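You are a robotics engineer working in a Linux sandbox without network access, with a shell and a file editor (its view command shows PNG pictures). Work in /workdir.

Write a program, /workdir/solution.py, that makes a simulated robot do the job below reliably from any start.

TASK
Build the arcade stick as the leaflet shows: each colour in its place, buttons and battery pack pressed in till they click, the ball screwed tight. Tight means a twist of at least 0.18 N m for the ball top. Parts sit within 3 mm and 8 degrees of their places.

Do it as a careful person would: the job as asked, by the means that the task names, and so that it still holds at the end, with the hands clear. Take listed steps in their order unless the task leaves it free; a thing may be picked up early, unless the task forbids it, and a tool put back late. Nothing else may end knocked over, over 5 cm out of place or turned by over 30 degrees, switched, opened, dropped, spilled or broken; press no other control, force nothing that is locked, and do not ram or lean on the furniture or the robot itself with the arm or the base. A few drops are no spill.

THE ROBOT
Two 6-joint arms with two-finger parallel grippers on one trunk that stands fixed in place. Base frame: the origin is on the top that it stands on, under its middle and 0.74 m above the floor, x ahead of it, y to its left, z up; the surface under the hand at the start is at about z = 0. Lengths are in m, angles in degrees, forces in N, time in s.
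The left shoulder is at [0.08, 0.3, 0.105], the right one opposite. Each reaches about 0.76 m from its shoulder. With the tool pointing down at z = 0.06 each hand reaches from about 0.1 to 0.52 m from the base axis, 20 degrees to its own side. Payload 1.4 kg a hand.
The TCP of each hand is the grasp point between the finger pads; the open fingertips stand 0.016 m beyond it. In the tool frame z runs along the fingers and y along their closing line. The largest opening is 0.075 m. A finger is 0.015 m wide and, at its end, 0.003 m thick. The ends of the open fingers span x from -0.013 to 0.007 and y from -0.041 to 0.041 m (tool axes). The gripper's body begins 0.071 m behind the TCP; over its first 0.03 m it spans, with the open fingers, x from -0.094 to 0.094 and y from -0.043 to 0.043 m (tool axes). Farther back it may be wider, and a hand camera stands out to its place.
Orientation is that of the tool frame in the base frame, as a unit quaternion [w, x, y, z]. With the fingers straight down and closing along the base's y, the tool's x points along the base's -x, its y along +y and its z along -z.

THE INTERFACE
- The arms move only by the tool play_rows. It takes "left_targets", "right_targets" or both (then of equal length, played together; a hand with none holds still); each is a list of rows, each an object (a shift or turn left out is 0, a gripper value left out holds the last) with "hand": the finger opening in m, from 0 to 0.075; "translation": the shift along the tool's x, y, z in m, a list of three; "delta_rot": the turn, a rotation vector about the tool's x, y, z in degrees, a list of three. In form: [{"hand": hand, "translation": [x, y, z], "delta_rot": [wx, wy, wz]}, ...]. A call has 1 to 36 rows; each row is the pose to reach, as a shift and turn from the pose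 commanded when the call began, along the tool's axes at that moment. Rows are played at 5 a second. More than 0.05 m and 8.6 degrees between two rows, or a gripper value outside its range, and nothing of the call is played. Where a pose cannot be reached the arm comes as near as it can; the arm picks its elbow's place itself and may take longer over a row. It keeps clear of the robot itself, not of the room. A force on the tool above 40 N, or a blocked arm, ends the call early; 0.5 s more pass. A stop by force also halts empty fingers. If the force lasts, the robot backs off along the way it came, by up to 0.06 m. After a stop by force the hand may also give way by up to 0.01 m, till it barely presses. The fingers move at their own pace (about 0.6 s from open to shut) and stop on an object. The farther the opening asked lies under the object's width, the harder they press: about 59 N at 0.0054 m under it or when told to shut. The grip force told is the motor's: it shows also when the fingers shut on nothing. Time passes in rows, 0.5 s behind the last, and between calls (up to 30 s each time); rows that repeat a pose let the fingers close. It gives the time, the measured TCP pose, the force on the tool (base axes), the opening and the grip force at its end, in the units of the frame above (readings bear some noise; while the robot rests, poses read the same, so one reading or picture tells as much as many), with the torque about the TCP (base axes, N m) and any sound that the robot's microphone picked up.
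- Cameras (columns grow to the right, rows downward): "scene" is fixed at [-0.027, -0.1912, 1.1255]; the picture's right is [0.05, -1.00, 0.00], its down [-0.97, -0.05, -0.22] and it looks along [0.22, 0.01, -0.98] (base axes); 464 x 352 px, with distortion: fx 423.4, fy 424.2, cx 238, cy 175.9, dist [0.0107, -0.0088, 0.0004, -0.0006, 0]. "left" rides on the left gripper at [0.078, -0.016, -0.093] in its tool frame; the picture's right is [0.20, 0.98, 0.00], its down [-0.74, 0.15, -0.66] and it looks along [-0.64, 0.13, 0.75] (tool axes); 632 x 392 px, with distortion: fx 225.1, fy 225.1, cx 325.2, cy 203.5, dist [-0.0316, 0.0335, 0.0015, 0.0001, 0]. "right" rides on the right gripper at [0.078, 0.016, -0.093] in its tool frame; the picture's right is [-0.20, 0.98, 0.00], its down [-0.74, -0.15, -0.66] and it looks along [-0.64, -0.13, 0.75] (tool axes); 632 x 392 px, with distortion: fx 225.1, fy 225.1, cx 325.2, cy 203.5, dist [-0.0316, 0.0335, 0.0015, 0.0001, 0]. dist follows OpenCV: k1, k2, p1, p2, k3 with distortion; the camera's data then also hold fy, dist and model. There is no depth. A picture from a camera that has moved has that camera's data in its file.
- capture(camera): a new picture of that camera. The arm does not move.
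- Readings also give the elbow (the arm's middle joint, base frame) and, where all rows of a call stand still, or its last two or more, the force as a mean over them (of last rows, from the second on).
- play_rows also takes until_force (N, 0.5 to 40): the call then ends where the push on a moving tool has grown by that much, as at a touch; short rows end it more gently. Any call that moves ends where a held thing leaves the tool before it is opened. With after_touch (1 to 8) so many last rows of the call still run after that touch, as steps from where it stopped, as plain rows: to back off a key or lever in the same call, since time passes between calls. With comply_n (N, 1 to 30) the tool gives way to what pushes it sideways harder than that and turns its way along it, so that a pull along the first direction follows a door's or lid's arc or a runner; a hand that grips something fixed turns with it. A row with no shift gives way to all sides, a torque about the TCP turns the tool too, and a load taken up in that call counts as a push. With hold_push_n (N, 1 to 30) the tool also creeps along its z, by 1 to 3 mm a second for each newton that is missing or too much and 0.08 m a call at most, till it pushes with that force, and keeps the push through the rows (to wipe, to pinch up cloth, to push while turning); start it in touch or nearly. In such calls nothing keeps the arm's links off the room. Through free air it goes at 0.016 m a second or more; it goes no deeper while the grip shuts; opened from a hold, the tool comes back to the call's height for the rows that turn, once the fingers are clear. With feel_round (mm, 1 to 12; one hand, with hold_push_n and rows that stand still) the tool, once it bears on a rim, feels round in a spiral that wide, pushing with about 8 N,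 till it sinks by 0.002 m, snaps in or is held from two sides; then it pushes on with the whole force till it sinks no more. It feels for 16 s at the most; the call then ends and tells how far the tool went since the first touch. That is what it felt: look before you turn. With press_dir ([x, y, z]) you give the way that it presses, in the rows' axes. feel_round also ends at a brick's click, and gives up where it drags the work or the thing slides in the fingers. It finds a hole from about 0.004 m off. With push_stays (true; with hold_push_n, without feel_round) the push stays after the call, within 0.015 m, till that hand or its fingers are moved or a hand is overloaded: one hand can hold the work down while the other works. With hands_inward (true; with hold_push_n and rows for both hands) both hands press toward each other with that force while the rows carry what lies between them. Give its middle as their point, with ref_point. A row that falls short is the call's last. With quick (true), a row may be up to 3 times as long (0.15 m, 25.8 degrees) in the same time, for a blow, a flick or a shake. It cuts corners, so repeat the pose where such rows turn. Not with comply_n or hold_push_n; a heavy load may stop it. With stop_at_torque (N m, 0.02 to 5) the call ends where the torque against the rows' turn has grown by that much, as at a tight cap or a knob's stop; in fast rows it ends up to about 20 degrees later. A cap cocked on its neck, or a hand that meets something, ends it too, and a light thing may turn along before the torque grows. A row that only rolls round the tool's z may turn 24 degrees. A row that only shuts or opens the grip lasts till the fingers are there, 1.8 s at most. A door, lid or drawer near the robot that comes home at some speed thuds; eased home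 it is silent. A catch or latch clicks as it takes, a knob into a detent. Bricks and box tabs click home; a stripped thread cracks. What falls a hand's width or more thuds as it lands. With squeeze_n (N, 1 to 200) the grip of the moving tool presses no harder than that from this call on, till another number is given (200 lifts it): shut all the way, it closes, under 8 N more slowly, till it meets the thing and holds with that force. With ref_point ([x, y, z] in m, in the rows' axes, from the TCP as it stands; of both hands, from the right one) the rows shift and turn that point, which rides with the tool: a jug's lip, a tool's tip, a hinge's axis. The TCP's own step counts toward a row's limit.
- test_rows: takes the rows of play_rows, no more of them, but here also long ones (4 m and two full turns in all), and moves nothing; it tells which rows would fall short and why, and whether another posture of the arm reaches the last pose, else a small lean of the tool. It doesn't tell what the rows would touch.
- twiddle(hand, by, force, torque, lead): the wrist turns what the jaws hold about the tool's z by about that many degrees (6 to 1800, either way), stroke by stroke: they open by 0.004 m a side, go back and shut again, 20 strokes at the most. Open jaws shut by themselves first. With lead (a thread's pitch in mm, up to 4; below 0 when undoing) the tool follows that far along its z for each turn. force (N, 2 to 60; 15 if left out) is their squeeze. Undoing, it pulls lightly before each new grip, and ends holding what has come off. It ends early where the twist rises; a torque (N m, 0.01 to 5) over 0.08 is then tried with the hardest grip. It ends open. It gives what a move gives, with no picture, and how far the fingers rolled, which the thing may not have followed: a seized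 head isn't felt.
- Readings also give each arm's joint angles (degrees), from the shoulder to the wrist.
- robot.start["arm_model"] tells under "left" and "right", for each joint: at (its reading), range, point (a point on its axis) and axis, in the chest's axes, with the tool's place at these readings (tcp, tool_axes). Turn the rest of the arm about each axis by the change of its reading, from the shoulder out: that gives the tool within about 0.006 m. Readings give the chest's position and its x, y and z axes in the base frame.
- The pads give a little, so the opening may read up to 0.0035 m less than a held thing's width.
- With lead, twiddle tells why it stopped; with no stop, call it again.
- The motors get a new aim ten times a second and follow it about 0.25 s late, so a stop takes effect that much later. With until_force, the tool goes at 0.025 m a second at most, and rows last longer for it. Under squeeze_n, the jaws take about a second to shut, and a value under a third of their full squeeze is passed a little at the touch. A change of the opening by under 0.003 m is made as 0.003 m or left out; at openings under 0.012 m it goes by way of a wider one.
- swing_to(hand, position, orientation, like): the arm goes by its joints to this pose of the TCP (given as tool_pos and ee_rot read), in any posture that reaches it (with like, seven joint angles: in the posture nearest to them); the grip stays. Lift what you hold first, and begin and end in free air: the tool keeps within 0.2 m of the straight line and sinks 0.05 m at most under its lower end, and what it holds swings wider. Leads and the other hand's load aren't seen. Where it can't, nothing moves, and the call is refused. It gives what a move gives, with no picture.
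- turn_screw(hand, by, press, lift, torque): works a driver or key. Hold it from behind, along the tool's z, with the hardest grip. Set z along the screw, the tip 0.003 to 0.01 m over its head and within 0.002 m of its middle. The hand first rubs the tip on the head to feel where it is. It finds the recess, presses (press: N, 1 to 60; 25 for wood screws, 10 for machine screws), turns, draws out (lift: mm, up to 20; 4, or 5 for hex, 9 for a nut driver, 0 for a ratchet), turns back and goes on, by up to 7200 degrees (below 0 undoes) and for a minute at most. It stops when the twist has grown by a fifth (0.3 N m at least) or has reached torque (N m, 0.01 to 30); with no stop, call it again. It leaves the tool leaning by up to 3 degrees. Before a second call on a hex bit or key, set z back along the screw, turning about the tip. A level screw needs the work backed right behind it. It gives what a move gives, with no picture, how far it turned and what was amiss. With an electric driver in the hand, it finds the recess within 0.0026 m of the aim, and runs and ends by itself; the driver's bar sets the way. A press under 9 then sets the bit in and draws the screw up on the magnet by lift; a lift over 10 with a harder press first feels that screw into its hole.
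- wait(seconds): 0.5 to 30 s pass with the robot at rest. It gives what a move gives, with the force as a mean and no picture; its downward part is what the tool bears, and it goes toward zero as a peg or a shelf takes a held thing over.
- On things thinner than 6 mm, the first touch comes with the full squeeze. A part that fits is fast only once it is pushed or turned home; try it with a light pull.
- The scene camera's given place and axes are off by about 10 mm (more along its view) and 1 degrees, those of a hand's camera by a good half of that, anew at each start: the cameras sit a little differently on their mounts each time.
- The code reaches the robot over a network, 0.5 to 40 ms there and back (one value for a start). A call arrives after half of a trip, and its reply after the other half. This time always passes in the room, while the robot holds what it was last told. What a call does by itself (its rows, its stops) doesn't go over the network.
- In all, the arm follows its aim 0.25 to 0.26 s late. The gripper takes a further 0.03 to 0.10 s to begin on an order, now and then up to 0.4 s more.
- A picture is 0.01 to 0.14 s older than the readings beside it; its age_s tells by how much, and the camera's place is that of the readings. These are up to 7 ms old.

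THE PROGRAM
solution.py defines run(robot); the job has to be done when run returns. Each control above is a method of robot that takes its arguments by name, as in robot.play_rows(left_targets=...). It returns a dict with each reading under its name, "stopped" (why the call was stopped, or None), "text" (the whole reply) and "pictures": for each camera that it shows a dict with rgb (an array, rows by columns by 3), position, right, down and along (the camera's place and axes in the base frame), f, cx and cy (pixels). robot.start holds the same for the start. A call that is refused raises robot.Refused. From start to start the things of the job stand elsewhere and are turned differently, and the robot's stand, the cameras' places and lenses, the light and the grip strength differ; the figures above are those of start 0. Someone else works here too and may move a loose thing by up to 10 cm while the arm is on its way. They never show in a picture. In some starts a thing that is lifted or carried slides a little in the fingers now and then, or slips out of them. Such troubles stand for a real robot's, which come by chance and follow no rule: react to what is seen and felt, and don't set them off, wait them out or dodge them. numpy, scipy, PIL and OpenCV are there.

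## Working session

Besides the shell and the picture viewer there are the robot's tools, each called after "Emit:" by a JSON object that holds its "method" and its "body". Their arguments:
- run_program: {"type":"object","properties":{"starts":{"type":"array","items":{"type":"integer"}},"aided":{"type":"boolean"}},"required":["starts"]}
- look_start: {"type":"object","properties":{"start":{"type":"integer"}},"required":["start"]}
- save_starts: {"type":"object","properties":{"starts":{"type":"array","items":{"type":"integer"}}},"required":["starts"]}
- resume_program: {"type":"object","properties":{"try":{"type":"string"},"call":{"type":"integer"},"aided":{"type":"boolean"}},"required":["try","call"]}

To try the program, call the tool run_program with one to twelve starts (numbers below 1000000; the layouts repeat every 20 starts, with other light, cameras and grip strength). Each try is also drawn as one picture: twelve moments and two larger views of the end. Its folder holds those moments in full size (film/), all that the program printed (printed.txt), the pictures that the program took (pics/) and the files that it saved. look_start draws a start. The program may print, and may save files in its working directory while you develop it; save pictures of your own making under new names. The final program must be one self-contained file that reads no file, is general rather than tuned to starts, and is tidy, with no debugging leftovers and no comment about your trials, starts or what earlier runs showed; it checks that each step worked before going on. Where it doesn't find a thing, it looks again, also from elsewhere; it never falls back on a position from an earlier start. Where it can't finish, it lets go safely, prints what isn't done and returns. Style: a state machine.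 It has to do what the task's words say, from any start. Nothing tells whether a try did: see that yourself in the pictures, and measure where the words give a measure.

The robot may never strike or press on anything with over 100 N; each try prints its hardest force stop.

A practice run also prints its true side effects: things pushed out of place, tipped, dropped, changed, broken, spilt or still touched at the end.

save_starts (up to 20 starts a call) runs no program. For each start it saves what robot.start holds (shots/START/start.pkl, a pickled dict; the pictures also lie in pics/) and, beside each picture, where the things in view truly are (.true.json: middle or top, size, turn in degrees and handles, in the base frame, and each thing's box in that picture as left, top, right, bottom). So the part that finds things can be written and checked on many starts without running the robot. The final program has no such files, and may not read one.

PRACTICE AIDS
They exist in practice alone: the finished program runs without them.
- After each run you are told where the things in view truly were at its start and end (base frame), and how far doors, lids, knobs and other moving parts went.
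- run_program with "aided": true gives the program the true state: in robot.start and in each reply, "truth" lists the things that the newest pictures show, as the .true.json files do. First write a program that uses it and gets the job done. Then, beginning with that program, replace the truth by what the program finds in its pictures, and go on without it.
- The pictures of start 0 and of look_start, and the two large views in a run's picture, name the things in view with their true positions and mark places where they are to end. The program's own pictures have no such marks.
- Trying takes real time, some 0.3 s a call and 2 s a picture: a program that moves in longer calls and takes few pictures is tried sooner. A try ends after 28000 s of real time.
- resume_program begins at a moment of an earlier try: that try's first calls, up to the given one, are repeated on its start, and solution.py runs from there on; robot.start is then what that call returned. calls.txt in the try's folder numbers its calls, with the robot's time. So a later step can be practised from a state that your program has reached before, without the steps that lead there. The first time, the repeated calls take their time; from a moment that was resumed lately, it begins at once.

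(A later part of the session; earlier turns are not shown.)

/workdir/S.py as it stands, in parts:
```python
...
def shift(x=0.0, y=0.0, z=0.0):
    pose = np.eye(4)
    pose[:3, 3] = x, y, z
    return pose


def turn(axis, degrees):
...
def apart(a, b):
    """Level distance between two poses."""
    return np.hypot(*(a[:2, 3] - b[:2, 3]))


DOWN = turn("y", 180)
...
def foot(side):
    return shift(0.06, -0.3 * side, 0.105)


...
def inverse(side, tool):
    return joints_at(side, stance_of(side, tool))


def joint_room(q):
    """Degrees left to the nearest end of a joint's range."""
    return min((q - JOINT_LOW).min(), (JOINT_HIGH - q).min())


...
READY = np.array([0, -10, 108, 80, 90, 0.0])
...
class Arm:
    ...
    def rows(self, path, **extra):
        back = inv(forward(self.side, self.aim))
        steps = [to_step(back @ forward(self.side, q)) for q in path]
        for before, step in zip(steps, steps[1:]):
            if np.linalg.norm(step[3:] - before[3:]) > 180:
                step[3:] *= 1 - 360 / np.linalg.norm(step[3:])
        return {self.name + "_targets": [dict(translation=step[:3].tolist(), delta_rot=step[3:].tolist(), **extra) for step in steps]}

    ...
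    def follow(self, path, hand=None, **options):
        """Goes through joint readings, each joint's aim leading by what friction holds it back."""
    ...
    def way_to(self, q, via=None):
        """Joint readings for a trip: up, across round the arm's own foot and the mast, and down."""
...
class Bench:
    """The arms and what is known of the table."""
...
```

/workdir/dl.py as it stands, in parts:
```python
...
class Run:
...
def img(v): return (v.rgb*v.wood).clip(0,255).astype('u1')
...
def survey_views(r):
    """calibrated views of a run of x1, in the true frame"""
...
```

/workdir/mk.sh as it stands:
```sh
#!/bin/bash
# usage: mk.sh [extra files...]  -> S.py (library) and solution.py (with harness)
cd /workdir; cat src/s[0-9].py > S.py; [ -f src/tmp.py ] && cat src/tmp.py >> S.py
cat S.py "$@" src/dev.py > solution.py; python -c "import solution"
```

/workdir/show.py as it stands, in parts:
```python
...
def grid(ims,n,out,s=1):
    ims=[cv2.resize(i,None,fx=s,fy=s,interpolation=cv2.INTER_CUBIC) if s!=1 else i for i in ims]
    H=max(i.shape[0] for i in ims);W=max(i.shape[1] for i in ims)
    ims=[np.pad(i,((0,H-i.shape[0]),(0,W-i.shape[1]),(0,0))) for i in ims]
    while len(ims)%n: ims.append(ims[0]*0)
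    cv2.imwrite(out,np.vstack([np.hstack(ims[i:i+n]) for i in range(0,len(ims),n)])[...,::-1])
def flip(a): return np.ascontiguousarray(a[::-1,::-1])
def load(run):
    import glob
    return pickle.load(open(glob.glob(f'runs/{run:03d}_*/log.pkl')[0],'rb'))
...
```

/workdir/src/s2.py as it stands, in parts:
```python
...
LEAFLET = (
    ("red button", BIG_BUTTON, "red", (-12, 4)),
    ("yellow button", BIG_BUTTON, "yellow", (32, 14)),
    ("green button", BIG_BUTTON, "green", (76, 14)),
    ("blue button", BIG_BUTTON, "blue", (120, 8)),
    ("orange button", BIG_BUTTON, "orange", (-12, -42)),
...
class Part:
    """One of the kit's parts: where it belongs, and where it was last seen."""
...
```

```bash
cd /workdir; cat src/s4.py src/s5.py src/s6.py
```

```text
# ---------------------------------------------------------------- the arms

PLAY = np.array([0.3, 0.65, 0.6, 0.7, 0.6, 0.35])   # how far friction lets each joint trail its aim
READY = np.array([0, -10, 108, 80, 90, 0.0])
FOLDED = np.array([0, -45, 108, 77, 90, 0.0])
TRAVEL_HEIGHT = 0.145 + FLANGE_TO_TCP[2, 3]          # of the flange: what the hand holds clears the shaft
WIDE_OPEN = 75 * MM


class Interrupted(Exception):
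    """The robot ended a move early."""


class Arm:
    """One arm. Its joint readings plus the calibrated offsets give the true pose of the tool."""

    def __init__(self, robot, name):
        self.robot, self.name, self.side = robot, name, SIDES[name]
        self.mount = camera_mount(self.side)
        self.base, self.offsets = np.eye(4), np.zeros(6)
        self.wood = None
        self.read(robot.start)
        self.aim, self.heading = self.q, np.zeros(6)

    def read(self, reply):
        pose = shift(*reply[self.name + "_tool_pos"])
        pose[:3, :3] = Rotation.from_quat(np.roll(reply[self.name + "_ee_rot"], -1)).as_matrix()
        self.q, self.opening = inverse(self.side, pose), reply[self.name + "_opening"]
        return reply

    def tool_at(self, q):
        return self.base @ forward(self.side, q + self.offsets)

    def joints_for(self, tool):
        return inverse(self.side, inv(self.base) @ tool) - self.offsets

    def calibrate(self, sightings):
        """Fits the arm's errors to pairs of joint readings and true camera poses; returns the worst miss."""
        def misses(x):
            skew = from_step(np.r_[0, 0, 0, x[9:]]) @ self.mount
            return np.array([to_step(inv(camera) @ shift(*x[:3]) @ forward(self.side, q + x[3:9]) @ skew) for q, camera in sightings])

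        usual = np.array([0.025, 0.025, 0.008, 1.5, 1, 1, 3, 2, 3, 0.5, 0.5, 0.3])
        x = usual * least_squares(lambda z: np.r_[(misses(z * usual) / ([MM] * 3 + [0.25] * 3)).ravel(), z], np.zeros(12), loss="soft_l1", f_scale=2).x
        worst = np.linalg.norm(misses(x)[:, :3], axis=1).max()
        self.base, self.offsets, self.mount = shift(*x[:3]), x[3:9], from_step(np.r_[0, 0, 0, x[9:]]) @ self.mount
        return worst

    @property
    def tool(self):
        return self.tool_at(self.q)

    def rows(self, path, **extra):
        back = inv(forward(self.side, self.aim))
        steps = [to_step(back @ forward(self.side, q)) for q in path]
        for before, step in zip(steps, steps[1:]):
            if np.linalg.norm(step[3:] - before[3:]) > 180:
                step[3:] *= 1 - 360 / np.linalg.norm(step[3:])
        return {self.name + "_targets": [dict(translation=step[:3].tolist(), delta_rot=step[3:].tolist(), **extra) for step in steps]}

    def anchor(self):
        """Sets the aim to where the arm is, after a call that has moved the aim by itself."""
        pose = forward(self.side, self.q)
        self.aim, self.heading = self.q, np.zeros(6)
        try:
            self.read(self.robot.swing_to(hand=self.name, position=pose[:3, 3].tolist(), like=np.insert(self.q, 2, 0).tolist(),
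                                          orientation=np.roll(Rotation.from_matrix(pose[:3, :3]).as_quat(), 1).tolist()))
        except self.robot.Refused:
            pass

    def play(self, aims, hand=None, **options):
        """Plays joint aims and returns the text of the replies."""
        spaced = []
        for before, aim in zip([self.aim] + aims, aims):
            step = to_step(inv(forward(self.side, before)) @ forward(self.side, aim))
            count = 1 + int(max(np.linalg.norm(step[:3]) / 0.042, np.linalg.norm(step[3:]) / 7.5))
            spaced += list(np.linspace(before, aim, count + 1)[1:])
        text = ""
        for chunk in np.array_split(np.array(spaced), 1 + (len(spaced) - 1) // 36):
            rows = self.rows(chunk) if hand is None else self.rows(chunk, hand=float(hand))
            reply = self.read(self.robot.play_rows(**rows, **options))
            self.aim, text = chunk[-1], text + reply["text"]
            if reply["stopped"] or "short by" in reply["text"]:
                self.anchor()
                raise Interrupted(reply["stopped"] or "a row fell short")
        return text

    def follow(self, path, hand=None, **options):
        """Goes through joint readings, each joint's aim leading by what friction holds it back."""
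        lead, last, aims = np.clip(self.aim - self.q, -1.8 * PLAY, 1.8 * PLAY), self.q, []
        for q in path:
            moving = np.abs(q - last) > 0.04
            way = np.where(moving, np.sign(q - last), self.heading)
            lead = np.where(moving & ((way != self.heading) | (lead * way < 0.4 * PLAY)), 0.85 * way * PLAY, lead)
            last, self.heading = np.where(moving, q, last), way
            aims.append(np.clip(q + lead, JOINT_LOW, JOINT_HIGH))
        return self.play(aims + aims[-1:], hand, **options)

    def line(self, tool, pace=0.012):
        """Joint readings along the straight way to a pose."""
        start = self.tool
        step = to_step(inv(start) @ tool)
        count = 1 + int(max(np.linalg.norm(step[:3]) / pace, np.linalg.norm(step[3:]) / 4))
        return [self.joints_for(start @ from_step(step * (i + 1) / count)) for i in range(count)]

    def glide(self, tool, hand=None, pace=0.012, **options):
        return self.follow(self.line(tool, pace), hand, **options)

    def settle(self, tool, within=0.4 * MM, tries=5):
        """Goes to a pose in free air and corrects what friction leaves."""
        for _ in range(tries):
            error = to_step(inv(tool) @ self.tool)
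            if np.hypot(*error[:2]) < within and abs(error[2]) < 2 * within and np.linalg.norm(error[3:]) < 1:
                return
            self.glide(tool)

    def grip(self, opening, **options):
        self.play([self.aim] * 2, opening, **options)

    def way_to(self, q, via=None):
        """Joint readings for a trip: up, across round the arm's own foot and the mast, and down."""
        first, last = (stance_of(self.side, forward(self.side, end + self.offsets)) for end in (self.q, q))
        tops = [np.r_[end[:2], max(end[2], TRAVEL_HEIGHT - self.base[2, 3]), end[3:]] for end in (first, last)]
        if via is not None:
            tops[1:1] = [np.r_[via, top[2:]] for top in tops]
        stops, path = [first] + tops + [last], []
        for a, b in zip(stops, stops[1:]):
            length = max(np.linalg.norm(b[:3] - a[:3]) / 0.026, np.abs(b[3:] - a[3:]).max() / 5)
            for share in (1 - np.cos(np.linspace(0, np.pi, 3 + int(length))[1:])) / 2 if length > 0.05 else ():
                stance = a + share * (b - a)
                for centre, berth in ((foot(self.side)[:2, 3], 0.2), (np.zeros(2), 0.17)):
                    ends = [min(berth, np.linalg.norm(end[:2] - centre)) for end in (a, b)]
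                    away = stance[:2] - centre
                    stance[:2] = centre + away * max(1, (ends[0] + share * (ends[1] - ends[0])) / np.linalg.norm(away))
                path.append(eased_joints(self.side, stance) - self.offsets)
        return path + [q]

    def allows(self, q):
        """Whether joint readings are in range, keep the elbow from swinging out sideways and the arm off the mast."""
        _, elbow, _, flange, _ = links(self.side, q)
        start = foot(self.side)[:2, 3]
        way = flange[:2, 3] - start
        mast = np.linalg.norm(start + way * np.clip(-(start @ way) / (way @ way), 0, 1))
        return joint_room(q) > 0 and mast > 0.075 and (q[0] < 0 or self.side * (start[1] - elbow[1, 3]) < 0.06)

    def passes(self, path):
        """Whether the robot finds a path in reach and clear of itself."""
        if not all(self.allows(q) for q in path):
            return False
        path = path[::-1][::1 + len(path) // 30][::-1]
        try:
            return "fall short" not in self.robot.test_rows(**self.rows(path))["text"]
        except self.robot.Refused:
            return False

    def body(self):
        """Convex pieces round the links and the gripper."""
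        frames = self.base @ np.array(links(self.side, self.q + self.offsets))
        cube = np.array(list(itertools.product((-0.045, 0.045), repeat=3)))
        joints = [foot(self.side) @ shift(z=-0.06)] + list(frames[:-1])
        pieces = [np.vstack([carry(a, cube), carry(b, cube)]) for a, b in zip(joints, joints[1:])]
        return pieces + [carry(frames[-1], piece) for piece in fingers(self.opening) + [PALM, CAMERA]]

    def fold(self, q):
        self.follow(list(np.linspace(self.q, q, 9)[1:]))

    def underside(self, q, opening):
        """Points on the lower faces of the hand and of the wrist's motor at joint readings."""
        _, _, wrist, _, tool = links(self.side, q + self.offsets)
        return np.vstack([carry(self.base @ tool, hand_points(round(opening, 3))), carry(self.base @ wrist, WRIST_MOTOR)])

    def look(self):
        view = View(self.robot.capture(camera=self.name)["pictures"][self.name], self.wood)
        view.pose = self.tool @ self.mount
        view.hidden = view.covered([carry(inv(self.mount), piece) for piece in fingers(self.opening) + [PALM]], 2)
        return view


# ---------------------------------------------------------------- the room

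class Room:
    """A map of the table: for each cell, a height above which it has been seen to be free."""
    CELL, CORNER, SHAPE, TALL = 0.005, np.array([-0.2, -0.95]), (190, 380), 0.4

    def __init__(self):
        self.cells = np.moveaxis(np.indices(self.SHAPE), 0, 2) * self.CELL + self.CORNER
        self.heights = np.full(self.SHAPE, self.TALL, np.float32)

    def level(self, height):
        return np.dstack([self.cells, np.full(self.SHAPE, height)]).astype(np.float32)

    def carve(self, view, free, farthest, lowest=0.0):
        """Lowers the map to the rays of the pixels that are marked as free."""
        free = cv2.erode(free.astype(np.uint8), disc(1))
        for height in np.arange(lowest, 0.17, 0.02):
            points = carry(inv(view.pose).astype(np.float32), self.level(height))
            near = (points[..., 2] > 0.03) & (np.linalg.norm(points, axis=2) < farthest) & (self.heights > height)
            self.heights[near] = np.where(sample(free, view.pixels(points[near]), 0), height, self.heights[near])

    def tops(self):
        """The heights, with what stands free far ahead taken to lean back, as the leaflet does."""
        tall = cv2.morphologyEx((self.heights > 0.17).astype(np.uint8), cv2.MORPH_CLOSE, disc(2))
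        table = self.heights == 0
        between = np.maximum.accumulate(table, 1) & np.maximum.accumulate(table[:, ::-1], 1)[:, ::-1]
        leaning = (tall > 0) & between & (self.cells[..., 0] > 0.3)
        slope = np.minimum(0.02 + 2 * self.CELL * np.cumsum(leaning, 0), 0.28)
        return np.where(leaning, slope, self.heights).astype(np.float32)

    def stamp(self, heights, corners, height):
        """Sets the cells under a convex thing to its height."""
        hull = cv2.convexHull(((corners[:, :2] - self.CORNER) / self.CELL)[:, ::-1].astype(np.float32))
        cv2.fillConvexPoly(heights, np.round(hull * 16).astype(np.int32), float(height), shift=4)

    def at(self, heights, points):
        return sample(heights, ((points[..., :2] - self.CORNER) / self.CELL)[..., ::-1], self.TALL)


def find_case(view, room):
    """Rough pose of the case in the scene camera's view: a dark panel with wood round it."""
    dark = (view.rgb[..., 1] < 0.75) & (view.rgb[..., 2] > 1.3 * view.rgb[..., 1])
    evidence = np.where(view.colours["wood"], -1, np.where(dark, 1, -0.5)) * (view.hidden == 0)
    plan = sample(evidence.astype(np.float32), view.project(room.level(PANEL_HEIGHT)), 0)
    offsets = (np.moveaxis(np.indices((81, 81)), 0, 2) - 40) * room.CELL
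    best = (-np.inf, None)
    for yaw in range(-180, 0, 3):
        beyond = (np.abs(offsets @ turn("z", yaw)[:2, :2]) - PANEL[:, :2].max(0)).max(2)
        score = cv2.filter2D(plan, -1, (beyond < 0).astype(np.float32) - ((beyond >= 0) & (beyond < 0.025)))
        score[(room.cells[..., 0] < 0.12) | (room.cells[..., 0] > 0.5)] = -np.inf
        cell = np.unravel_index(score.argmax(), score.shape)
        if score[cell] > best[0]:
            best = score[cell], shift(*room.cells[cell], PANEL_HEIGHT) @ turn("z", yaw)
    return best[1]


class Clearance:
    """Tells how badly points of an arm crowd what stands on the table."""
    RINGS = ((-9, 3000), (-5, 1500), (-2, 1000), (1, 1000), (2, 200), (4, 30), (7, 4))   # cells of margin and their weight

    def __init__(self, room, heights):
        self.room = room
        self.maps = [((cv2.dilate if cells > 0 else cv2.erode)(heights, disc(abs(cells))), weight) for cells, weight in self.RINGS]

    def cost(self, points):
        """A cost for each set of points; above 1 they come within a centimetre of something."""
        points = np.asarray(points)
        total = np.zeros(len(points))
        for heights, weight in self.maps:
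            tops = self.room.at(heights, points)
            depths = np.where(tops > 0.002, np.clip(tops + 0.004 - points[..., 2], 0, 0.012), 0)
            total += weight * (depths.max(1) + 0.1 * depths.sum(1))
        return total


class Bench:
    """The arms and what is known of the table."""

    def __init__(self, robot):
        self.robot = robot
        self.arms = [Arm(robot, name) for name in SIDES]
        self.parts = [Part(*step) for step in LEAFLET]
        self.room = Room()
        self.case = None
        self.busy = None

    def overview(self, picture=None):
        view = View(picture or self.robot.capture(camera="scene")["pictures"]["scene"])
        view.hidden = view.covered([carry(inv(view.pose), piece) for arm in self.arms for piece in arm.body()], 2)
        return view

    def clearance(self, but=None):
        heights = self.room.tops()
        self.room.stamp(heights, carry(self.case, slab(310, 190, 14, 0)), PANEL_HEIGHT)
        self.room.stamp(heights, carry(self.case, SHAFT_BODY), PANEL_HEIGHT + SHAFT_LENGTH)
        return Clearance(self.room, heights)

    def park(self):
        if self.busy:
            self.travel(self.busy, READY)
            self.busy.fold(FOLDED)
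            self.busy = None

    def travel(self, arm, q, hand=None):
        """Takes an arm to joint readings by the clearest of a few ways, the other arm parked."""
        if self.busy is not arm:
            self.park()
            arm.fold(READY)
            self.busy = arm
        clearance, opening = self.clearance(), max(arm.opening, hand or 0)
        azimuths = arm.side * np.array([arm.q[0], q[0], (arm.q[0] + q[0]) / 2, 0])
        vias = [None] + [(foot(arm.side) @ turn("z", azimuth) @ shift(0.26))[:2, 3] for azimuth in azimuths]
        ways = [arm.way_to(q, via=via) for via in vias]
        costs = [clearance.cost([arm.underside(step, opening) for step in way]).max() + 0.1 * len(way) for way in ways]
        for index in np.argsort(costs):
            if arm.passes(ways[index]):
                return arm.follow(ways[index], hand)
        raise Interrupted("no clear way")

    def vantages(self, arm):
        """Joint readings from which a hand's camera can look over the table."""
        stances = [np.r_[(foot(arm.side) @ turn("z", azimuth) @ shift(out))[:2, 3], TRAVEL_HEIGHT, 180, 0, roll]
                   for azimuth in range(-90, 76, 15) for out in (0.2, 0.28, 0.36, 0.42) for roll in range(-105, 106, 35)]
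        joints = [eased_joints(arm.side, stance) - arm.offsets for stance in stances]
        joints = np.array([q for q in joints if arm.allows(q) and arm.tool_at(q)[0, 3] > 0.08])
        return joints[self.clearance().cost([arm.underside(q, arm.opening) for q in joints]) < 0.1]

    def in_sight(self, arm, q, points):
        """How well the hand's camera would see each point from joint readings, from 0 to 1."""
        local = carry(inv(arm.tool_at(q) @ arm.mount), points)
        seen = sample(arm.lens.hidden, arm.lens.pixels(local), 1) == 0
        return seen * np.clip((0.45 - np.linalg.norm(local, axis=1)) / 0.15, 0, 1)
```

```bash
cd /workdir; cat src/x1.py src/dev.py dl.py show.py t.py; ls runs
```

```text
def experiment(robot):
    b=Bench(robot); v=b.overview(robot.start['pictures']['scene']); b.case=find_case(v,b.room); b.room.carve(v,wood_mask(v),2)
    for a in b.arms: a.follow(a.way_to(READY)); a.fold(FOLDED)
    v=b.overview(); b.room.carve(v,wood_mask(v),2); c2=find_case(v,b.room); print('case',b.case[:2,3],c2[:2,3]); b.case=c2
    for a in b.arms:
        V=[]
        for o in (.075,.055,.035,.015):
            a.grip(o); V.append((a.look(),a.opening))
        f=fit_mount(a.side,V); a.mount=inv(f.pose); print(a.name,'mount',f.share,mm(to_step(inv(camera_mount(a.side))@a.mount)))
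        a.lens=V[-1][0]; a.lens.hidden=a.lens.covered([carry(f.pose,p) for p in fingers(a.opening)+[PALM]]); a.lens.hidden=cv2.dilate(np.pad(a.lens.hidden[1:-1,1:-1],1,constant_values=1),disc(20))
    cells=b.room.level(0.015)[::4,::4].reshape(-1,3).astype(float); local=carry(inv(b.case),cells)
    reach=np.min([np.linalg.norm(cells[:,:2]-foot(s)[:2,3],axis=1) for s in(-1,1)],0)
    w=((reach<.5)&(reach>.06)&(cells[:,0]>.03)&(np.hypot(*local[:,:2].T)<.45)&((abs(local[:,:2])>[.15,.09]).any(1)))*1.
    cells,w=cells[w>0],w[w>0]; casepts=carry(b.case,np.vstack([loop(PANEL,.02,DARK)[:,0]]+[[p.home[:3,3]*[1,1,0]]*3 for p in b.parts]))
    for a in b.arms:
        used=[]
        for k in range(9):
            Q=b.vantages(a)
            if not len(Q): print('no vantage'); break
            if k<4: gain=[b.in_sight(a,q,casepts).sum()*np.prod([min(1,.2+np.abs(q-u)[[0,1,5]].dot([1,1,.6])/70) for u in used]) for q in Q]
            else: gain=[b.in_sight(a,q,cells)@w for q in Q]
            q=Q[np.argmax(gain)]; used.append(q)
            try: b.travel(a,q)
            except Interrupted as e: print('INT',e); continue
            v=a.look(); w*=1-.7*b.in_sight(a,q,cells); f=fit_case(v,b.parts,b.case,True)
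            tool=b.case@inv(f.pose)@inv(a.mount); print(a.name,k,len(Q),round(max(gain)),a.q,f.hits,round(f.share,2),mm(tool[:3,3]-a.tool[:3,3]),to_step(tool@inv(a.tool))[3:])
            LOG.append(dict(call='casefit',fit=vars(f),index=v.index))
            if f.share>.6 and f.hits>100: v.pose=b.case@inv(f.pose)
            b.room.carve(v,wood_mask(v),.5)
    b.park(); LOG.append(dict(call='room',h=b.room.heights))

# ================= development harness
import pickle, sys, time, traceback
np.set_printoptions(suppress=True, linewidth=220, precision=2)
LOG=[]
class Proxy:
    def __init__(s,r): s._r=r; s.start=r.start; s.Refused=r.Refused; s.truth=r.start.get('truth'); s.last=r.start; s.n=0; s.npic=0; s.alltruth={}; s.note_truth(r.start)
    def note_truth(s,r):
        for t in r.get('truth') or []: s.alltruth.setdefault(t['name'],[]); s.alltruth[t['name']]=[x for x in s.alltruth[t['name']] if t['name']=='small black button' and np.hypot(x['centre'][0]-t['centre'][0],x['centre'][1]-t['centre'][1])>.01]+[t]
    def __getattr__(s,k):
        f=getattr(s._r,k)
        def call(**kw):
            r=f(**kw); s.n+=1
            e={a:b for a,b in r.items() if a!='pictures'}
            if r.get('pictures'):
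                e['pictures']={c:{a:b for a,b in p.items() if a!='rgb'} for c,p in r['pictures'].items()}
                if k=='capture': s.npic+=1; s.note_truth(r); s.truth=r.get('truth')
            if 'time_s' in r and 'left_opening' in r: s.last=r
            extra=[l for l in r.get('text','').split('\n') if not l.startswith(('left_','right_','chest','time_s')) and 'joints allow' not in l and 'every row is in reach' not in l]
            if extra and k!='capture': print('   [%d %s]'%(s.n,k),' / '.join(extra)[:420])
            LOG.append(dict(call=k,kw={a:b for a,b in kw.items() if not a.endswith('_targets')},r=e,n=s.n)); return r
        return call
_look=Arm.look
def look(self):
    v=_look(self); v.index=self.robot.npic
    LOG.append(dict(call='look',h=self.name,q=self.q.copy(),aim=self.aim.copy(),opening=self.opening,pose=v.pose.copy(),mount=self.mount.copy(),wood=v.wood,index=v.index,truth=self.robot.truth,who=sys._getframe(1).f_code.co_name,n=self.robot.n)); return v
Arm.look=look
_follow=Arm.follow
def follow(self,path,hand=None,**kw):
    q0,a0=self.q.copy(),self.aim.copy()
    try: return _follow(self,path,hand,**kw)
    finally: LOG.append(dict(call='follow',h=self.name,q0=q0,a0=a0,goal=path[-1],q=self.q.copy(),aim=self.aim.copy(),rows=len(path),who=sys._getframe(2).f_code.co_name,n=self.robot.n))
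Arm.follow=follow
def mm(x): return np.asarray(x)*([1e3,1e3,1e3,1,1,1] if len(x)==6 else 1e3)
_run=globals().get('experiment') or run
def run(robot):
    so=sys.stdout; sys.stdout=open('out.txt','w',buffering=1); t=time.time(); p=Proxy(robot); LOG.append(dict(call='start',truth=p.truth))
    try: _run(p)
    except Exception: traceback.print_exc(file=sys.stdout)
    finally:
        print('END calls',p.n,'pics',p.npic,'real',round(time.time()-t),'sim',p.last['time_s']); sys.stdout.close(); sys.stdout=so; pickle.dump(LOG,open('log.pkl','wb'))
        print(''.join(open('out.txt').readlines()[-2:])[-300:])
from S import *
from show import *
import glob
np.set_printoptions(suppress=True,linewidth=220,precision=2)
def mm(x): return np.asarray(x)*([1e3,1e3,1e3,1,1,1] if len(x)==6 else 1e3)
class Run:
    def __init__(s,run,st):
        s.dir=f'runs/{run:03d}_start{st}'; s.L=pickle.load(open(s.dir+'/log.pkl','rb')); s.st=st
        s.caps=[e for e in s.L if e['call']=='capture']; s.files=sorted(f for f in glob.glob(s.dir+'/pics/*.png') if not f.split('/')[-1].startswith('000'))
        s.looks=[e for e in s.L if e['call']=='look']; s.truth={}
        for e in s.caps:
            for t in e['r'].get('truth') or []: s.truth[(t['name'],)+((tuple(np.round(t['centre'][:2],2)),) if 'small' in t['name'] else ())]=t
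    def pic(s,index):
        e=s.caps[index-1]; p=dict(e['r']['pictures'][e['kw']['camera']]); p['rgb']=cv2.imread(s.files[index-1])[...,::-1].copy(); return p
    def view(s,e,mount=None):
        v=View(s.pic(e['index'])); v.pose=e['pose'].copy(); m=e['mount'] if mount is None else mount
        v.hidden=v.covered([carry(inv(m),p) for p in fingers(e['opening'])+[PALM]],2); return v
def runs(run): return [Run(run,int(d.split('start')[-1])) for d in sorted(glob.glob(f'runs/{run:03d}_start*'))]
def img(v): return (v.rgb*v.wood).clip(0,255).astype('u1')
class FakeRobot:
    def __init__(s,st): s.start=pickle.load(open(f'shots/{st%20}/start.pkl','rb'))
def survey_views(r):
    """calibrated views of a run of x1, in the true frame"""
    c=r.truth[('arcade stick case',)]; case=shift(*c['centre'][:2],.048)@turn('z',c['yaw']); F={e['index']:e['fit'] for e in r.L if e['call']=='casefit'}; out=[]
    for h in SIDES:
        E=[e for e in r.looks if e['h']==h and e['index'] in F]; G=[e for e in E if F[e['index']]['hits']>150 and F[e['index']]['share']>.8]
        if len(G)<2: continue
        a=Arm(FakeRobot(r.st),h); a.mount=E[0]['mount']; a.calibrate([(e['q'],case@inv(F[e['index']]['pose'])) for e in G[:4]])
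        for e in E:
            v=r.view(e); v.pose=a.tool_at(e['q'])@a.mount; v.h=h; v.e=e; out.append(v)
    return out,case
def tname(n):
    if 'arcade button' in n: return n.split()[0],BIG_BUTTON
    return {'dust cover':('white',COVER),'lever sleeve':('grey',SLEEVE),'small black button':('black',SMALL_BUTTON),'battery pack':('teal',PACK),'ball top':('red',BALL)}.get(n,(None,None))
def truths(r): return [(t['name'],*tname(t['name']),shift(*t['centre'][:2])@turn('z',t['yaw'])) for t in r.truth.values() if tname(t['name'])[0]]
import cv2,numpy as np,pickle,sys
def grid(ims,n,out,s=1):
    ims=[cv2.resize(i,None,fx=s,fy=s,interpolation=cv2.INTER_CUBIC) if s!=1 else i for i in ims]
    H=max(i.shape[0] for i in ims);W=max(i.shape[1] for i in ims)
    ims=[np.pad(i,((0,H-i.shape[0]),(0,W-i.shape[1]),(0,0))) for i in ims]
    while len(ims)%n: ims.append(ims[0]*0)
    cv2.imwrite(out,np.vstack([np.hstack(ims[i:i+n]) for i in range(0,len(ims),n)])[...,::-1])
def flip(a): return np.ascontiguousarray(a[::-1,::-1])
def load(run):
    import glob
    return pickle.load(open(glob.glob(f'runs/{run:03d}_*/log.pkl')[0],'rb'))
def loads(run,st):
    return pickle.load(open(f'runs/{run:03d}_start{st}/log.pkl','rb'))
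from dl import *
import time
W={(k,c) for _,k,c,_ in LEAFLET}; G={}; bad=[]; crops=[]; KN={BIG_BUTTON:'big',SMALL_BUTTON:'small',PACK:'pack',COVER:'cover',SLEEVE:'sleeve',BALL:'ball'}; t0=time.time(); n=0
for r in runs(9):
    V,case=survey_views(r); TR=truths(r)
    for v in V:
        ign=v.covered([carry(inv(v.pose)@case,slab(300,180,14,0,-48))],3)>0; n+=1
        for s in detect(v,W,ign):
            near=[t for t in TR if apart(t[3],s.pose)<.015]
            if near and near[0][1]==s.colour and near[0][2] is s.kind: G.setdefault(near[0][0],[]).append([s.score,s.margin,apart(near[0][3],s.pose)*1e3,s.pose[2,3]*1e3])
            elif s.score>.35:
                bad.append((r.st,KN[s.kind],s.colour,round(s.score,2),round(s.margin,2),s.pose[:2,3].round(2).tolist(),near[0][0] if near else None))
                x,y=v.project(s.pose[:3,3]+[0,0,.01]).astype(int).clip(0,[631,391]); crops.append(flip(np.pad(img(v),((40,40),(40,40),(0,0)))[y:y+80,x:x+80]))
print((time.time()-t0)/n)
for k,a in G.items(): a=np.array(a); print(k,len(a),'score',np.percentile(a[:,0],[10,25,50,90]),'margin',np.percentile(a[:,1],[10,50]),'err',np.percentile(a[a[:,0]>.5,2],[50,90]),'z',np.percentile(a[a[:,0]>.5,3],[10,50,90]))
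for b in bad: print(b)
if crops: grid(crops,10,'v/a.png',2)
002_start10
003_start10
004_start10
005_start30
005_start50
005_start70
006_start10
007_start1
008_start100
008_start103
008_start107
009_start100
009_start103
009_start107
009_start109
009_start111
009_start117
```

View /workdir/start0/pics/000_scene.png

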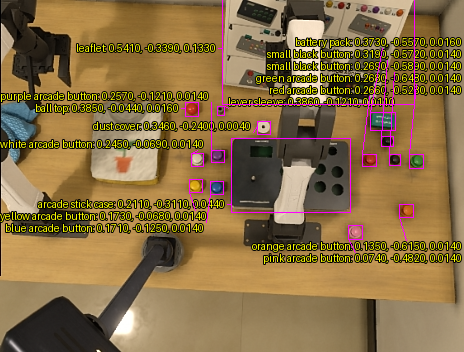

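```bash
cd /workdir; python - <<'E'
from dl import *
r=Run(9,100)
for k,t in r.truth.items(): print(t)
V,case=survey_views(r)
grid([flip(img(v)) for v in V[:12]],3,'v/a.png',0.8)
E
cat runs/009_start100/out.txt | head -50
```

```text
{'name': 'arcade stick case', 'centre': [0.211, -0.311, 0.044], 'size': [0.3, 0.18, 0.088], 'yaw': -89.0, 'tilt': 0, 'foot_top_z': [0.0, 0.088]}
{'name': 'dust cover', 'centre': [0.346, -0.24, 0.004], 'size': [0.036, 0.036, 0.008], 'yaw': -60.0, 'tilt': 0, 'foot_top_z': [0.0, 0.008]}
{'name': 'lever sleeve', 'centre': [0.386, -0.121, 0.011], 'size': [0.017, 0.017, 0.022], 'yaw': -85.0, 'tilt': 0, 'foot_top_z': [0.0, 0.022]}
{'name': 'red arcade button', 'centre': [0.266, -0.523, 0.014], 'size': [0.034, 0.034, 0.029], 'yaw': -98.0, 'tilt': 0, 'foot_top_z': [0.0, 0.029]}
{'name': 'yellow arcade button', 'centre': [0.173, -0.068, 0.014], 'size': [0.034, 0.034, 0.029], 'yaw': -67.0, 'tilt': 0, 'foot_top_z': [0.0, 0.029]}
{'name': 'green arcade button', 'centre': [0.268, -0.648, 0.014], 'size': [0.034, 0.034, 0.029], 'yaw': -116.0, 'tilt': 0, 'foot_top_z': [0.0, 0.029]}
{'name': 'blue arcade button', 'centre': [0.171, -0.125, 0.014], 'size': [0.034, 0.034, 0.029], 'yaw': -88.0, 'tilt': 0, 'foot_top_z': [0.0, 0.029]}
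{'name': 'orange arcade button', 'centre': [0.135, -0.615, 0.014], 'size': [0.034, 0.034, 0.029], 'yaw': -91.0, 'tilt': 0, 'foot_top_z': [0.0, 0.029]}
{'name': 'white arcade button', 'centre': [0.245, -0.069, 0.014], 'size': [0.034, 0.034, 0.029], 'yaw': -91.0, 'tilt': 0, 'foot_top_z': [0.0, 0.029]}
{'name': 'purple arcade button', 'centre': [0.257, -0.121, 0.014], 'size': [0.034, 0.034, 0.029], 'yaw': -98.0, 'tilt': 0, 'foot_top_z': [0.0, 0.029]}
{'name': 'pink arcade button', 'centre': [0.074, -0.482, 0.014], 'size': [0.034, 0.034, 0.029], 'yaw': -112.0, 'tilt': 0, 'foot_top_z': [0.0, 0.029]}
{'name': 'small black button', 'centre': [0.269, -0.589, 0.014], 'size': [0.028, 0.028, 0.029], 'yaw': -85.0, 'tilt': 0, 'foot_top_z': [0.0, 0.029]}
{'name': 'small black button', 'centre': [0.319, -0.572, 0.014], 'size': [0.028, 0.028, 0.029], 'yaw': -72.0, 'tilt': 0, 'foot_top_z': [0.0, 0.029]}
{'name': 'battery pack', 'centre': [0.373, -0.557, 0.016], 'size': [0.062, 0.036, 0.032], 'yaw': -94.0, 'tilt': 0, 'foot_top_z': [0.0, 0.032]}
{'name': 'ball top', 'centre': [0.385, -0.044, 0.016], 'size': [0.035, 0.035, 0.031], 'yaw': -97.0, 'tilt': 0, 'foot_top_z': [0.0, 0.031]}
{'name': 'folded white t-shirt', 'centre': [0.294, 0.12, 0.031], 'size': [0.189, 0.229, 0.021], 'yaw': -89.0, 'tilt': 0, 'foot_top_z': [0.018, 0.043]}
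{'name': 'folded yellow t-shirt', 'centre': [0.286, 0.112, 0.01], 'size': [0.189, 0.229, 0.021], 'yaw': -91.0, 'tilt': 0, 'foot_top_z': [-0.002, 0.022]}
{'name': 'leaflet', 'centre': [0.541, -0.339, 0.133], 'size': [0.42, 0.193, 0.265], 'yaw': -95.0, 'tilt': 0, 'foot_top_z': [0.0, 0.265]}
case [ 0.23 -0.32] [ 0.23 -0.32]
left mount 1.0 [ 2.09  1.45 -0.   -0.22 -0.11 -0.35]
right mount 0.956 [-0.11  1.81 -9.81 -0.2  -0.17 -0.08]
left 0 27 37 [75.3  33.38 56.68 83.79 90.54 71.03] 295 0.89 [ -2.34 -33.96   1.56] [-4.47 -0.99  3.19]
left 1 93 42 [  74.88   34.43   55.08   84.99   89.71 -104.87] 318 0.91 [ -4.45 -29.7    2.32] [-4.84 -0.84  3.16]
INT no clear way
left 3 100 27 [60.12 34.61 55.32 84.81 90.3  34.54] 300 0.96 [  0.04 -28.59   1.7 ] [-4.19 -2.4   3.18]
left 4 100 125 [ 59.87  34.19  56.45  83.63  89.85 -69.76] 23 0.88 [  5.92 -22.24  24.67] [0.35 0.08 2.35]
left 5 108 61 [  45.11   34.13   56.25   84.41   90.31 -104.97] 66 0.29 [14.38  6.63 18.82] [ 1.11  1.55 -8.6 ]
left 6 127 44 [  59.92   33.95   55.51   84.56   89.72 -105.69] 307 0.98 [  0.17 -23.06   3.98] [-4.71 -2.29  3.5 ]
INT no clear way
INT no clear way
right 0 214 64 [15.23  1.92 98.09 79.89 89.79 35.04] 327 0.97 [21.15 -8.45  3.14] [-0.55  2.28  3.3 ]
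right 1 217 59 [-14.88   2.06  98.39  80.23  90.62 -69.9 ] 291 0.93 [28.19  0.68  1.71] [1.43 1.1  3.47]
right 2 217 55 [-30.37 -15.71 113.71  82.21  89.7  104.86] 252 0.93 [25.51  1.24  1.79] [2.37 1.53 3.63]
right 3 228 55 [ 30.34 -15.58 113.34  82.2   90.25   0.21] 291 0.95 [ 22.72 -12.14   2.69] [-1.06  1.67  3.27]
right 4 228 143 [ -59.87    1.95   98.27   79.75   89.77 -105.52] 295 0.99 [39.14  1.83 -1.49] [ 2.67 -0.45  3.69]
right 5 229 82 [-60.17  19.81  76.44  83.74  90.26  -0.27] 13 0.43 [ 67.15  40.6  -18.  ] [0.49 0.36 2.2 ]
right 6 231 59 [-29.9   19.87  76.71  83.5   89.67   0.37] 47 0.84 [28.27  0.53  3.11] [1.4  0.74 3.32]
right 7 232 41 [ -74.76    1.78   98.43   79.56   90.57 -104.42] 275 0.95 [43.54  0.59 -4.33] [ 2.96 -1.26  3.63]
right 8 233 26 [ -0.01   2.14  98.19  79.52  89.45 104.69] 186 0.93 [19.07 -3.13  2.99] [0.99 2.36 3.42]
END calls 82 pics 24 real 119 sim 159.2
```

View /workdir/v/a.png

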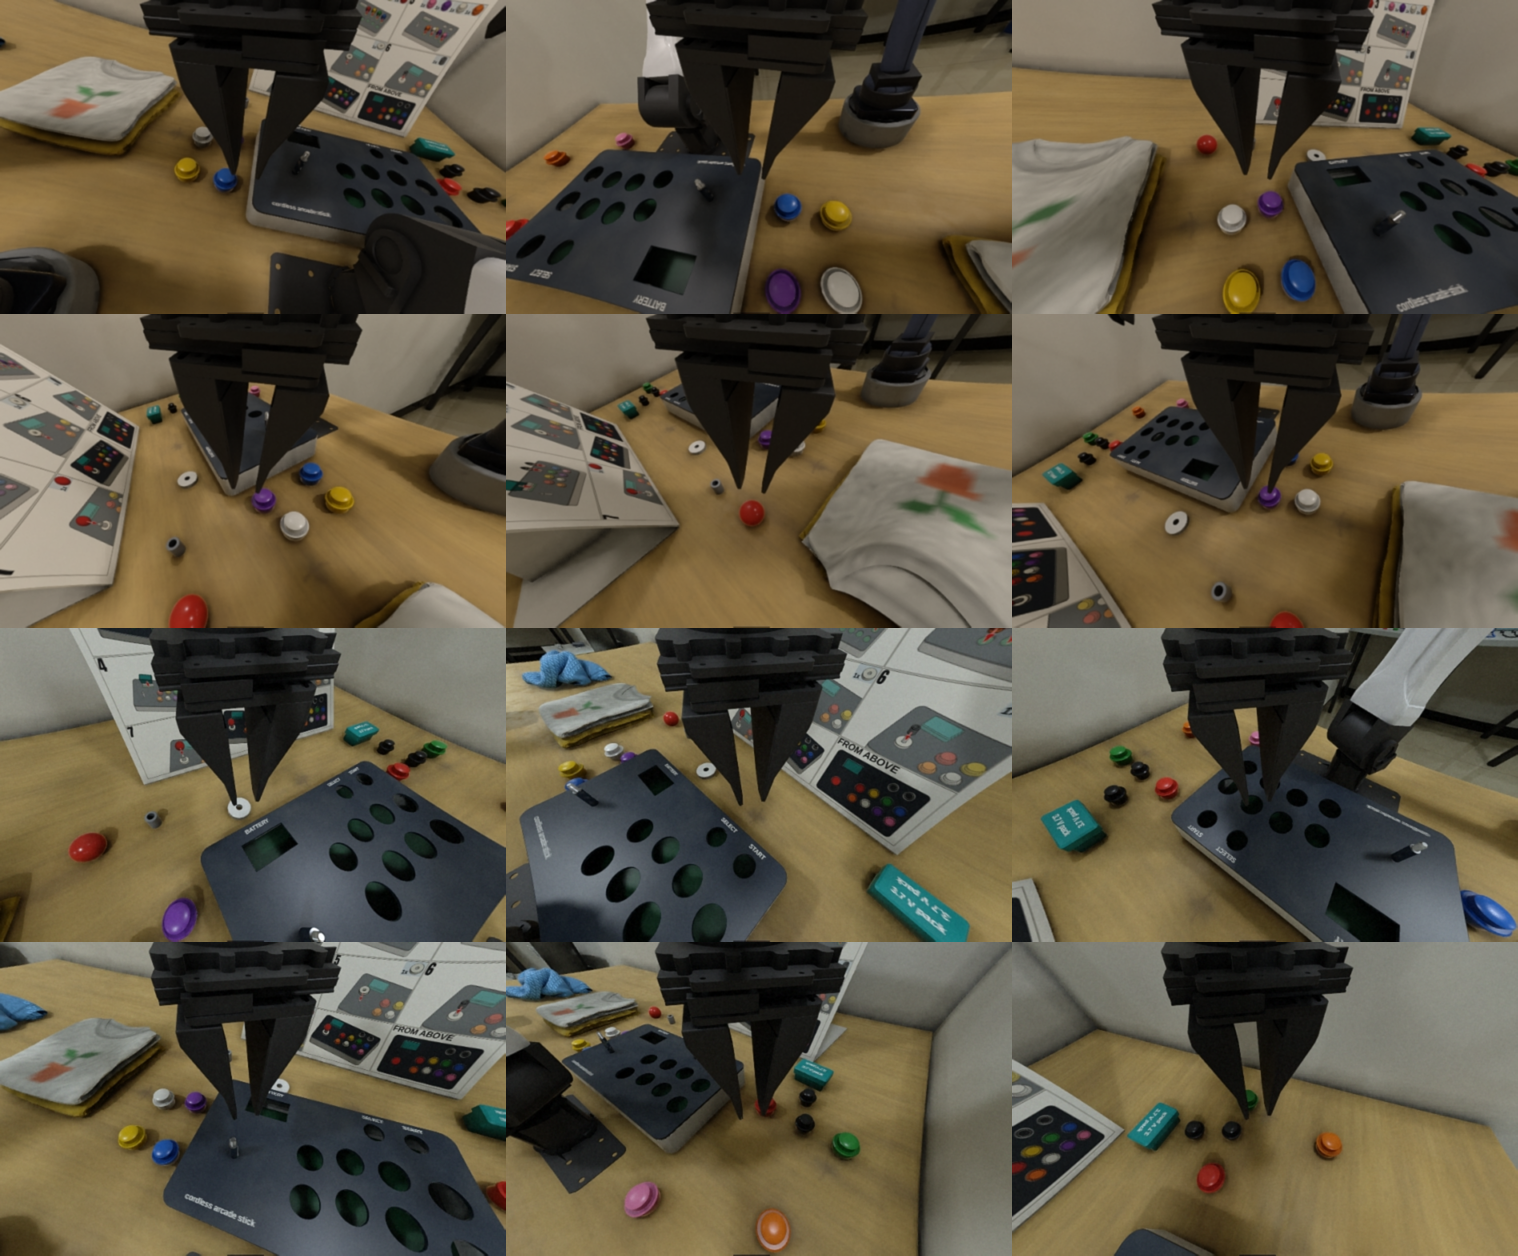

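```bash
cd /workdir; python - <<'E'
from dl import *
import json
for st in range(20):
    T={}
    for f in glob.glob(f'shots/{st}/pics/*.true.json'):
        d=json.load(open(f)); d=d if isinstance(d,list) else d.get('things',d)
        for t in d: T[t['name']]=t
    c=T['arcade stick case']; case=shift(*c['centre'][:2],.048)@turn('z',c['yaw'])
    R=[[apart(case@Part(*s).home,foot(side))*100 for s in LEAFLET[:12]] for side in (-1,1)]
    print(st,c['centre'][:2],c['yaw'],'R',np.round(R[1]).astype(int),'L',np.round(R[0]).astype(int))
E
cat e4.py | head -40; ls runs/006_start10; head -c 3000 runs/006_start10/out.txt
```

```text
0 [0.211, -0.311] -89.0 R [15 17 19 21 11 13 15 17 22 23 25 15] L [62 66 71 75 61 65 70 74 57 71 75 53]
1 [0.255, -0.221] -89.0 R [22 21 21 21 18 17 16 16 29 26 26 24] L [55 59 63 67 53 58 62 66 51 64 68 46]
2 [0.282, -0.144] -94.0 R [28 26 24 22 25 23 20 18 36 29 28 33] L [49 53 57 61 47 51 55 59 47 58 62 40]
3 [0.258, -0.023] -85.0 R [35 33 30 27 32 30 26 23 43 35 32 41] L [37 41 45 49 35 40 44 48 35 46 50 28]
4 [0.228, -0.334] -91.0 R [17 19 21 23 13 15 17 20 23 25 27 16] L [65 69 73 77 63 68 72 76 60 73 78 56]
5 [0.232, -0.313] -87.0 R [18 19 21 23 13 15 17 19 23 25 27 17] L [63 67 71 76 62 66 71 75 58 71 76 54]
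6 [0.252, -0.027] -97.0 R [35 31 28 24 33 29 25 21 43 32 29 41] L [37 41 45 48 35 39 43 46 36 47 50 29]
7 [0.263, -0.231] -79.0 R [22 23 23 24 18 18 19 20 29 28 29 23] L [56 60 65 69 55 60 64 68 51 64 69 47]
8 [0.226, -0.337] -93.0 R [17 19 21 23 13 15 17 20 23 25 27 16] L [65 69 74 78 64 68 72 76 61 74 78 56]
9 [0.21, -0.226] -91.0 R [18 17 16 16 14 12 12 12 25 21 21 21] L [54 58 62 66 52 57 61 65 50 63 67 45]
10 [0.263, -0.042] -87.0 R [34 32 29 26 31 28 25 22 42 33 31 39] L [39 43 47 51 37 41 45 49 37 48 52 30]
11 [0.256, -0.024] -79.0 R [35 33 30 28 32 29 26 24 43 35 33 40] L [37 41 46 50 35 40 44 48 34 46 50 28]
12 [0.261, -0.343] -86.0 R [21 23 25 27 16 19 21 24 25 29 31 18] L [66 71 75 79 65 70 74 78 62 75 79 58]
13 [0.298, -0.038] -86.0 R [37 34 32 29 33 31 28 25 45 37 35 41] L [41 45 49 52 38 43 47 51 39 50 54 32]
14 [0.229, -0.217] -91.0 R [20 19 18 18 16 15 14 13 28 23 23 23] L [53 58 62 66 52 57 61 65 50 62 67 45]
15 [0.23, -0.236] -92.0 R [19 19 18 18 15 14 14 14 27 23 23 22] L [55 60 64 68 54 58 63 67 52 64 69 47]
16 [0.289, -0.236] -81.0 R [24 25 25 26 20 20 21 22 31 30 31 25] L [57 62 66 70 56 61 65 69 53 66 70 49]
17 [0.227, -0.229] -92.0 R [19 18 18 18 15 14 13 13 27 23 23 22] L [54 59 63 67 53 58 62 66 51 64 68 46]
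18 [0.252, -0.212] -89.0 R [22 21 21 20 18 17 16 16 30 26 26 25] L [54 58 62 66 52 57 61 65 50 63 67 45]
19 [0.277, -0.325] -83.0 R [22 24 26 28 17 20 22 24 27 30 32 20] L [65 70 74 78 64 69 73 77 60 74 78 56]
import sys,time
def run(robot):
    b=Bot(robot); so=sys.stdout; sys.stdout=open('out.txt','w'); D=[]
    rng=np.random.default_rng(0); t0=time.time()
    try:
        b.swing('right',[.32,-.295,.12],DOWN); b.swing('left',[.32,.295,.12],DOWN)
        b.move('right',b.cmd['right'][0],hand=.04,hold=3);b.move('left',b.cmd['left'][0],hand=.04,hold=3)
        while len(D)<2400:
            h='right' if rng.random()<.7 else 'left'; s=SIDE[h]; base=np.array([.06,-.3*s,0])
            if len(D)%5<3:
                a=rng.uniform(-100,100); p=base+Rz(a)@[rng.uniform(.06,.19),0,0]; tilt=rng.uniform(-10,35); kind=0
            else:
                p=np.array([rng.uniform(.04,.18),-s*rng.uniform(-.12,.2),0]); a=np.degrees(np.arctan2(*(p-base)[1::-1])); tilt=rng.uniform(-15,15); kind=1
            p[2]=rng.choice([.025,.035,rng.uniform(.03,.15)]); R=Rz(a+rng.uniform(-110,110))@Ry(tilt)@DOWN
            if not ok(h,p,R): continue
            p0,R0=b.cmd[h]; mid=base+Rz(a)@[.26,0,.1] if kind==0 else np.array([.27,p[1],.1])
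            rows=[dict(translation=[float(x) for x in R0.T@(np.array(P)-p0)],delta_rot=[float(x) for x in Rot.from_matrix(R0.T@Q).as_rotvec(degrees=True)]) for P,Q in ((mid,Rz(a)@DOWN if kind==0 else DOWN),(mid,R),(p,R))]
            D.append((h,kind,p,R,robot.test_rows(**{h+'_targets':rows})['text']))
            if time.time()-t0>450: break
    finally: pickle.dump(D,open('log.pkl','wb')); sys.stdout.close(); sys.stdout=so
calls.txt
film
film.png
log.pkl
out.txt
pics
printed.txt
solution.py
swing right t 0.9 cmd [ 0.36  -0.295  0.14 ] err [ 2.5  1.1 -1.2] [0.5 0.3 0.1] F [2.3, -0.7, 0.2] op 0.075 0.1  
swing left t 1.7 cmd [0.36  0.295 0.14 ] err [ 4.7 -0.2 -2.6] [-0.5  0.   0. ] F [4.7, -0.1, 0.0] op 0.075 0.1  
{'stopped': None, 'text': 'right hand would fall short: row 2, 3 (row 2: joint 4 at its end (1 is at the shoulder); short by 0.041 m and 0.0 degrees; no clear posture reaches the last pose from here)', 'right hand would fall short': 'row 2, 3 (row 2: joint 4 at its end (1 is at the shoulder); short by 0.041 m and 0.0 degrees; no clear posture reaches the last pose from here)', 'truth': [{'name': 'arcade stick case', 'centre': [0.263, -0.042, 0.044], 'size': [0.3, 0.18, 0.088], 'yaw': -87.0, 'tilt': 0, 'foot_top_z': [0.0, 0.088]}, {'name': 'dust cover', 'centre': [0.315, 0.162, 0.004], 'size': [0.036, 0.036, 0.008], 'yaw': -71.0, 'tilt': 0, 'foot_top_z': [0.0, 0.008]}, {'name': 'lever sleeve', 'centre': [0.321, 0.269, 0.011], 'size': [0.017, 0.017, 0.022], 'yaw': -81.0, 'tilt': 0, 'foot_top_z': [0.0, 0.022]}, {'name': 'red arcade button', 'centre': [0.245, -0.243, 0.014], 'size': [0.034, 0.034, 0.029], 'yaw': -92.0, 'tilt': 0, 'foot_top_z': [0.0, 0.029]}, {'name': 'yellow arcade button', 'centre': [0.099, 0.126, 0.014], 'size': [0.034, 0.034, 0.029], 'yaw': -113.0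, 'tilt': 0, 'foot_top_z': [0.0, 0.029]}, {'name': 'green arcade button', 'centre': [0.241, -0.299, 0.014], 'size': [0.034, 0.034, 0.029], 'yaw': -98.0, 'tilt': 0, 'foot_top_z': [0.0, 0.029]}, {'name': 'blue arcade button', 'centre': [0.182, 0.209, 0.014], 'size': [0.034, 0.034, 0.029], 'yaw': -117.0, 'tilt': 0, 'foot_top_z': [0.0, 0.029]}, {'name': 'orange arcade button', 'centre': [0.118, -0.171, 0.014], 'size': [0.034, 0.034, 0.029], 'yaw': -61.0, 'tilt': 0, 'foot_top_z': [0.0, 0.029]}, {'name': 'white arcade button', 'centre': [0.372, 0.247, 0.014], 'size': [0.034, 0.034, 0.029], 'yaw': -76.0, 'tilt': 0, 'foot_top_z': [0.0, 0.029]}, {'name': 'purple arcade button', 'centre': [0.256, 0.216, 0.014], 'size': [0.034, 0.034, 0.029], 'yaw': -84.0, 'tilt': 0, 'foot_top_z': [0.0, 0.029]}, {'name': 'pink arcade button', 'centre': [0.177, -0.242, 0.014], 'size': [0.034, 0.034, 0.029], 'yaw': -95.0, 'tilt': 0, 'foot_top_z': [0.0, 0.029]}, {'name': 'small black button', 'centre': [0.353, -0.241, 0.014], 'size': [0.028, 0.028, 0.029], 'yaw': -106.0, 'tilt': 0, 'foot_top_z': [0.0, 0.029]}, {'name': 'small black button', 'centre': [0.315, -0.34, 0.014], 'size': [0.028, 0.028, 0.029], 'yaw': -70.0, 'tilt': 0, 'foot_top_z': [0.0, 0.029]}, {'name': 'battery pack', 'centre': [0.386, -0.316, 0.016], 'size': [0.062, 0.036, 0.032], 'yaw': -105.0, 'tilt': 0, 'foot_top_z': [0.0, 0.032]}, {'name': 'ball top', 'centre': [0.393, 0.186, 0.016], 'size': [0.035, 0.035, 0.031], 'yaw': -113.0, 'tilt': 0, 'foot_top_z': [0.0, 0.031]}, {'name': 'folded white t-shirt', 'centre': [0.294, 0.42, 0.031], 'size': [0.189, 0.229, 0.021], 'yaw': -89.0, 'tilt': 0, 'foot_top_z': [0.018, 0.043]}], 'pictures'
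```

```bash
cd /workdir; cat > src/x2.py <<'E'
def experiment(robot):
    import re
    b=Bench(robot); a=b.arms[1]; a.follow(a.way_to(READY)); D={}
    R=np.arange(.2,.069,-.005)
    for z in (.034,.066,.10,.13):
      for tilt in (-8,0,8,16,24):
        line=[]
        for roll in range(-105,106,21):
            P=[foot(1)@shift(z=-.105)@turn('z',0)@shift(r,0,z)@turn('y',tilt)@turn('z',roll)@DOWN for r in R]
            Q=[inverse(1,p) for p in P]
            t=robot._r.test_rows(**a.rows([(a.q+Q[0])/2]+Q))['text']
            m=re.search(r'fall short: rows? (\d+)',t); k=int(m.group(1))-2 if m else len(R)
            j=next((i for i,q in enumerate(Q) if joint_room(q)<0),len(R))
            line.append('%3d%s'%(R[k-1]*1000 if k>0 else 999,'j' if j<=k and j<len(R) else ' ')); D[z,tilt,roll]=t
        print(z,'%3d'%tilt,' '.join(line))
    print(D[.066,0,0]); print(D[.066,0,63]); print(D[.066,16,63])
E
./mk.sh src/x2.py
```

```text
(no output)
```

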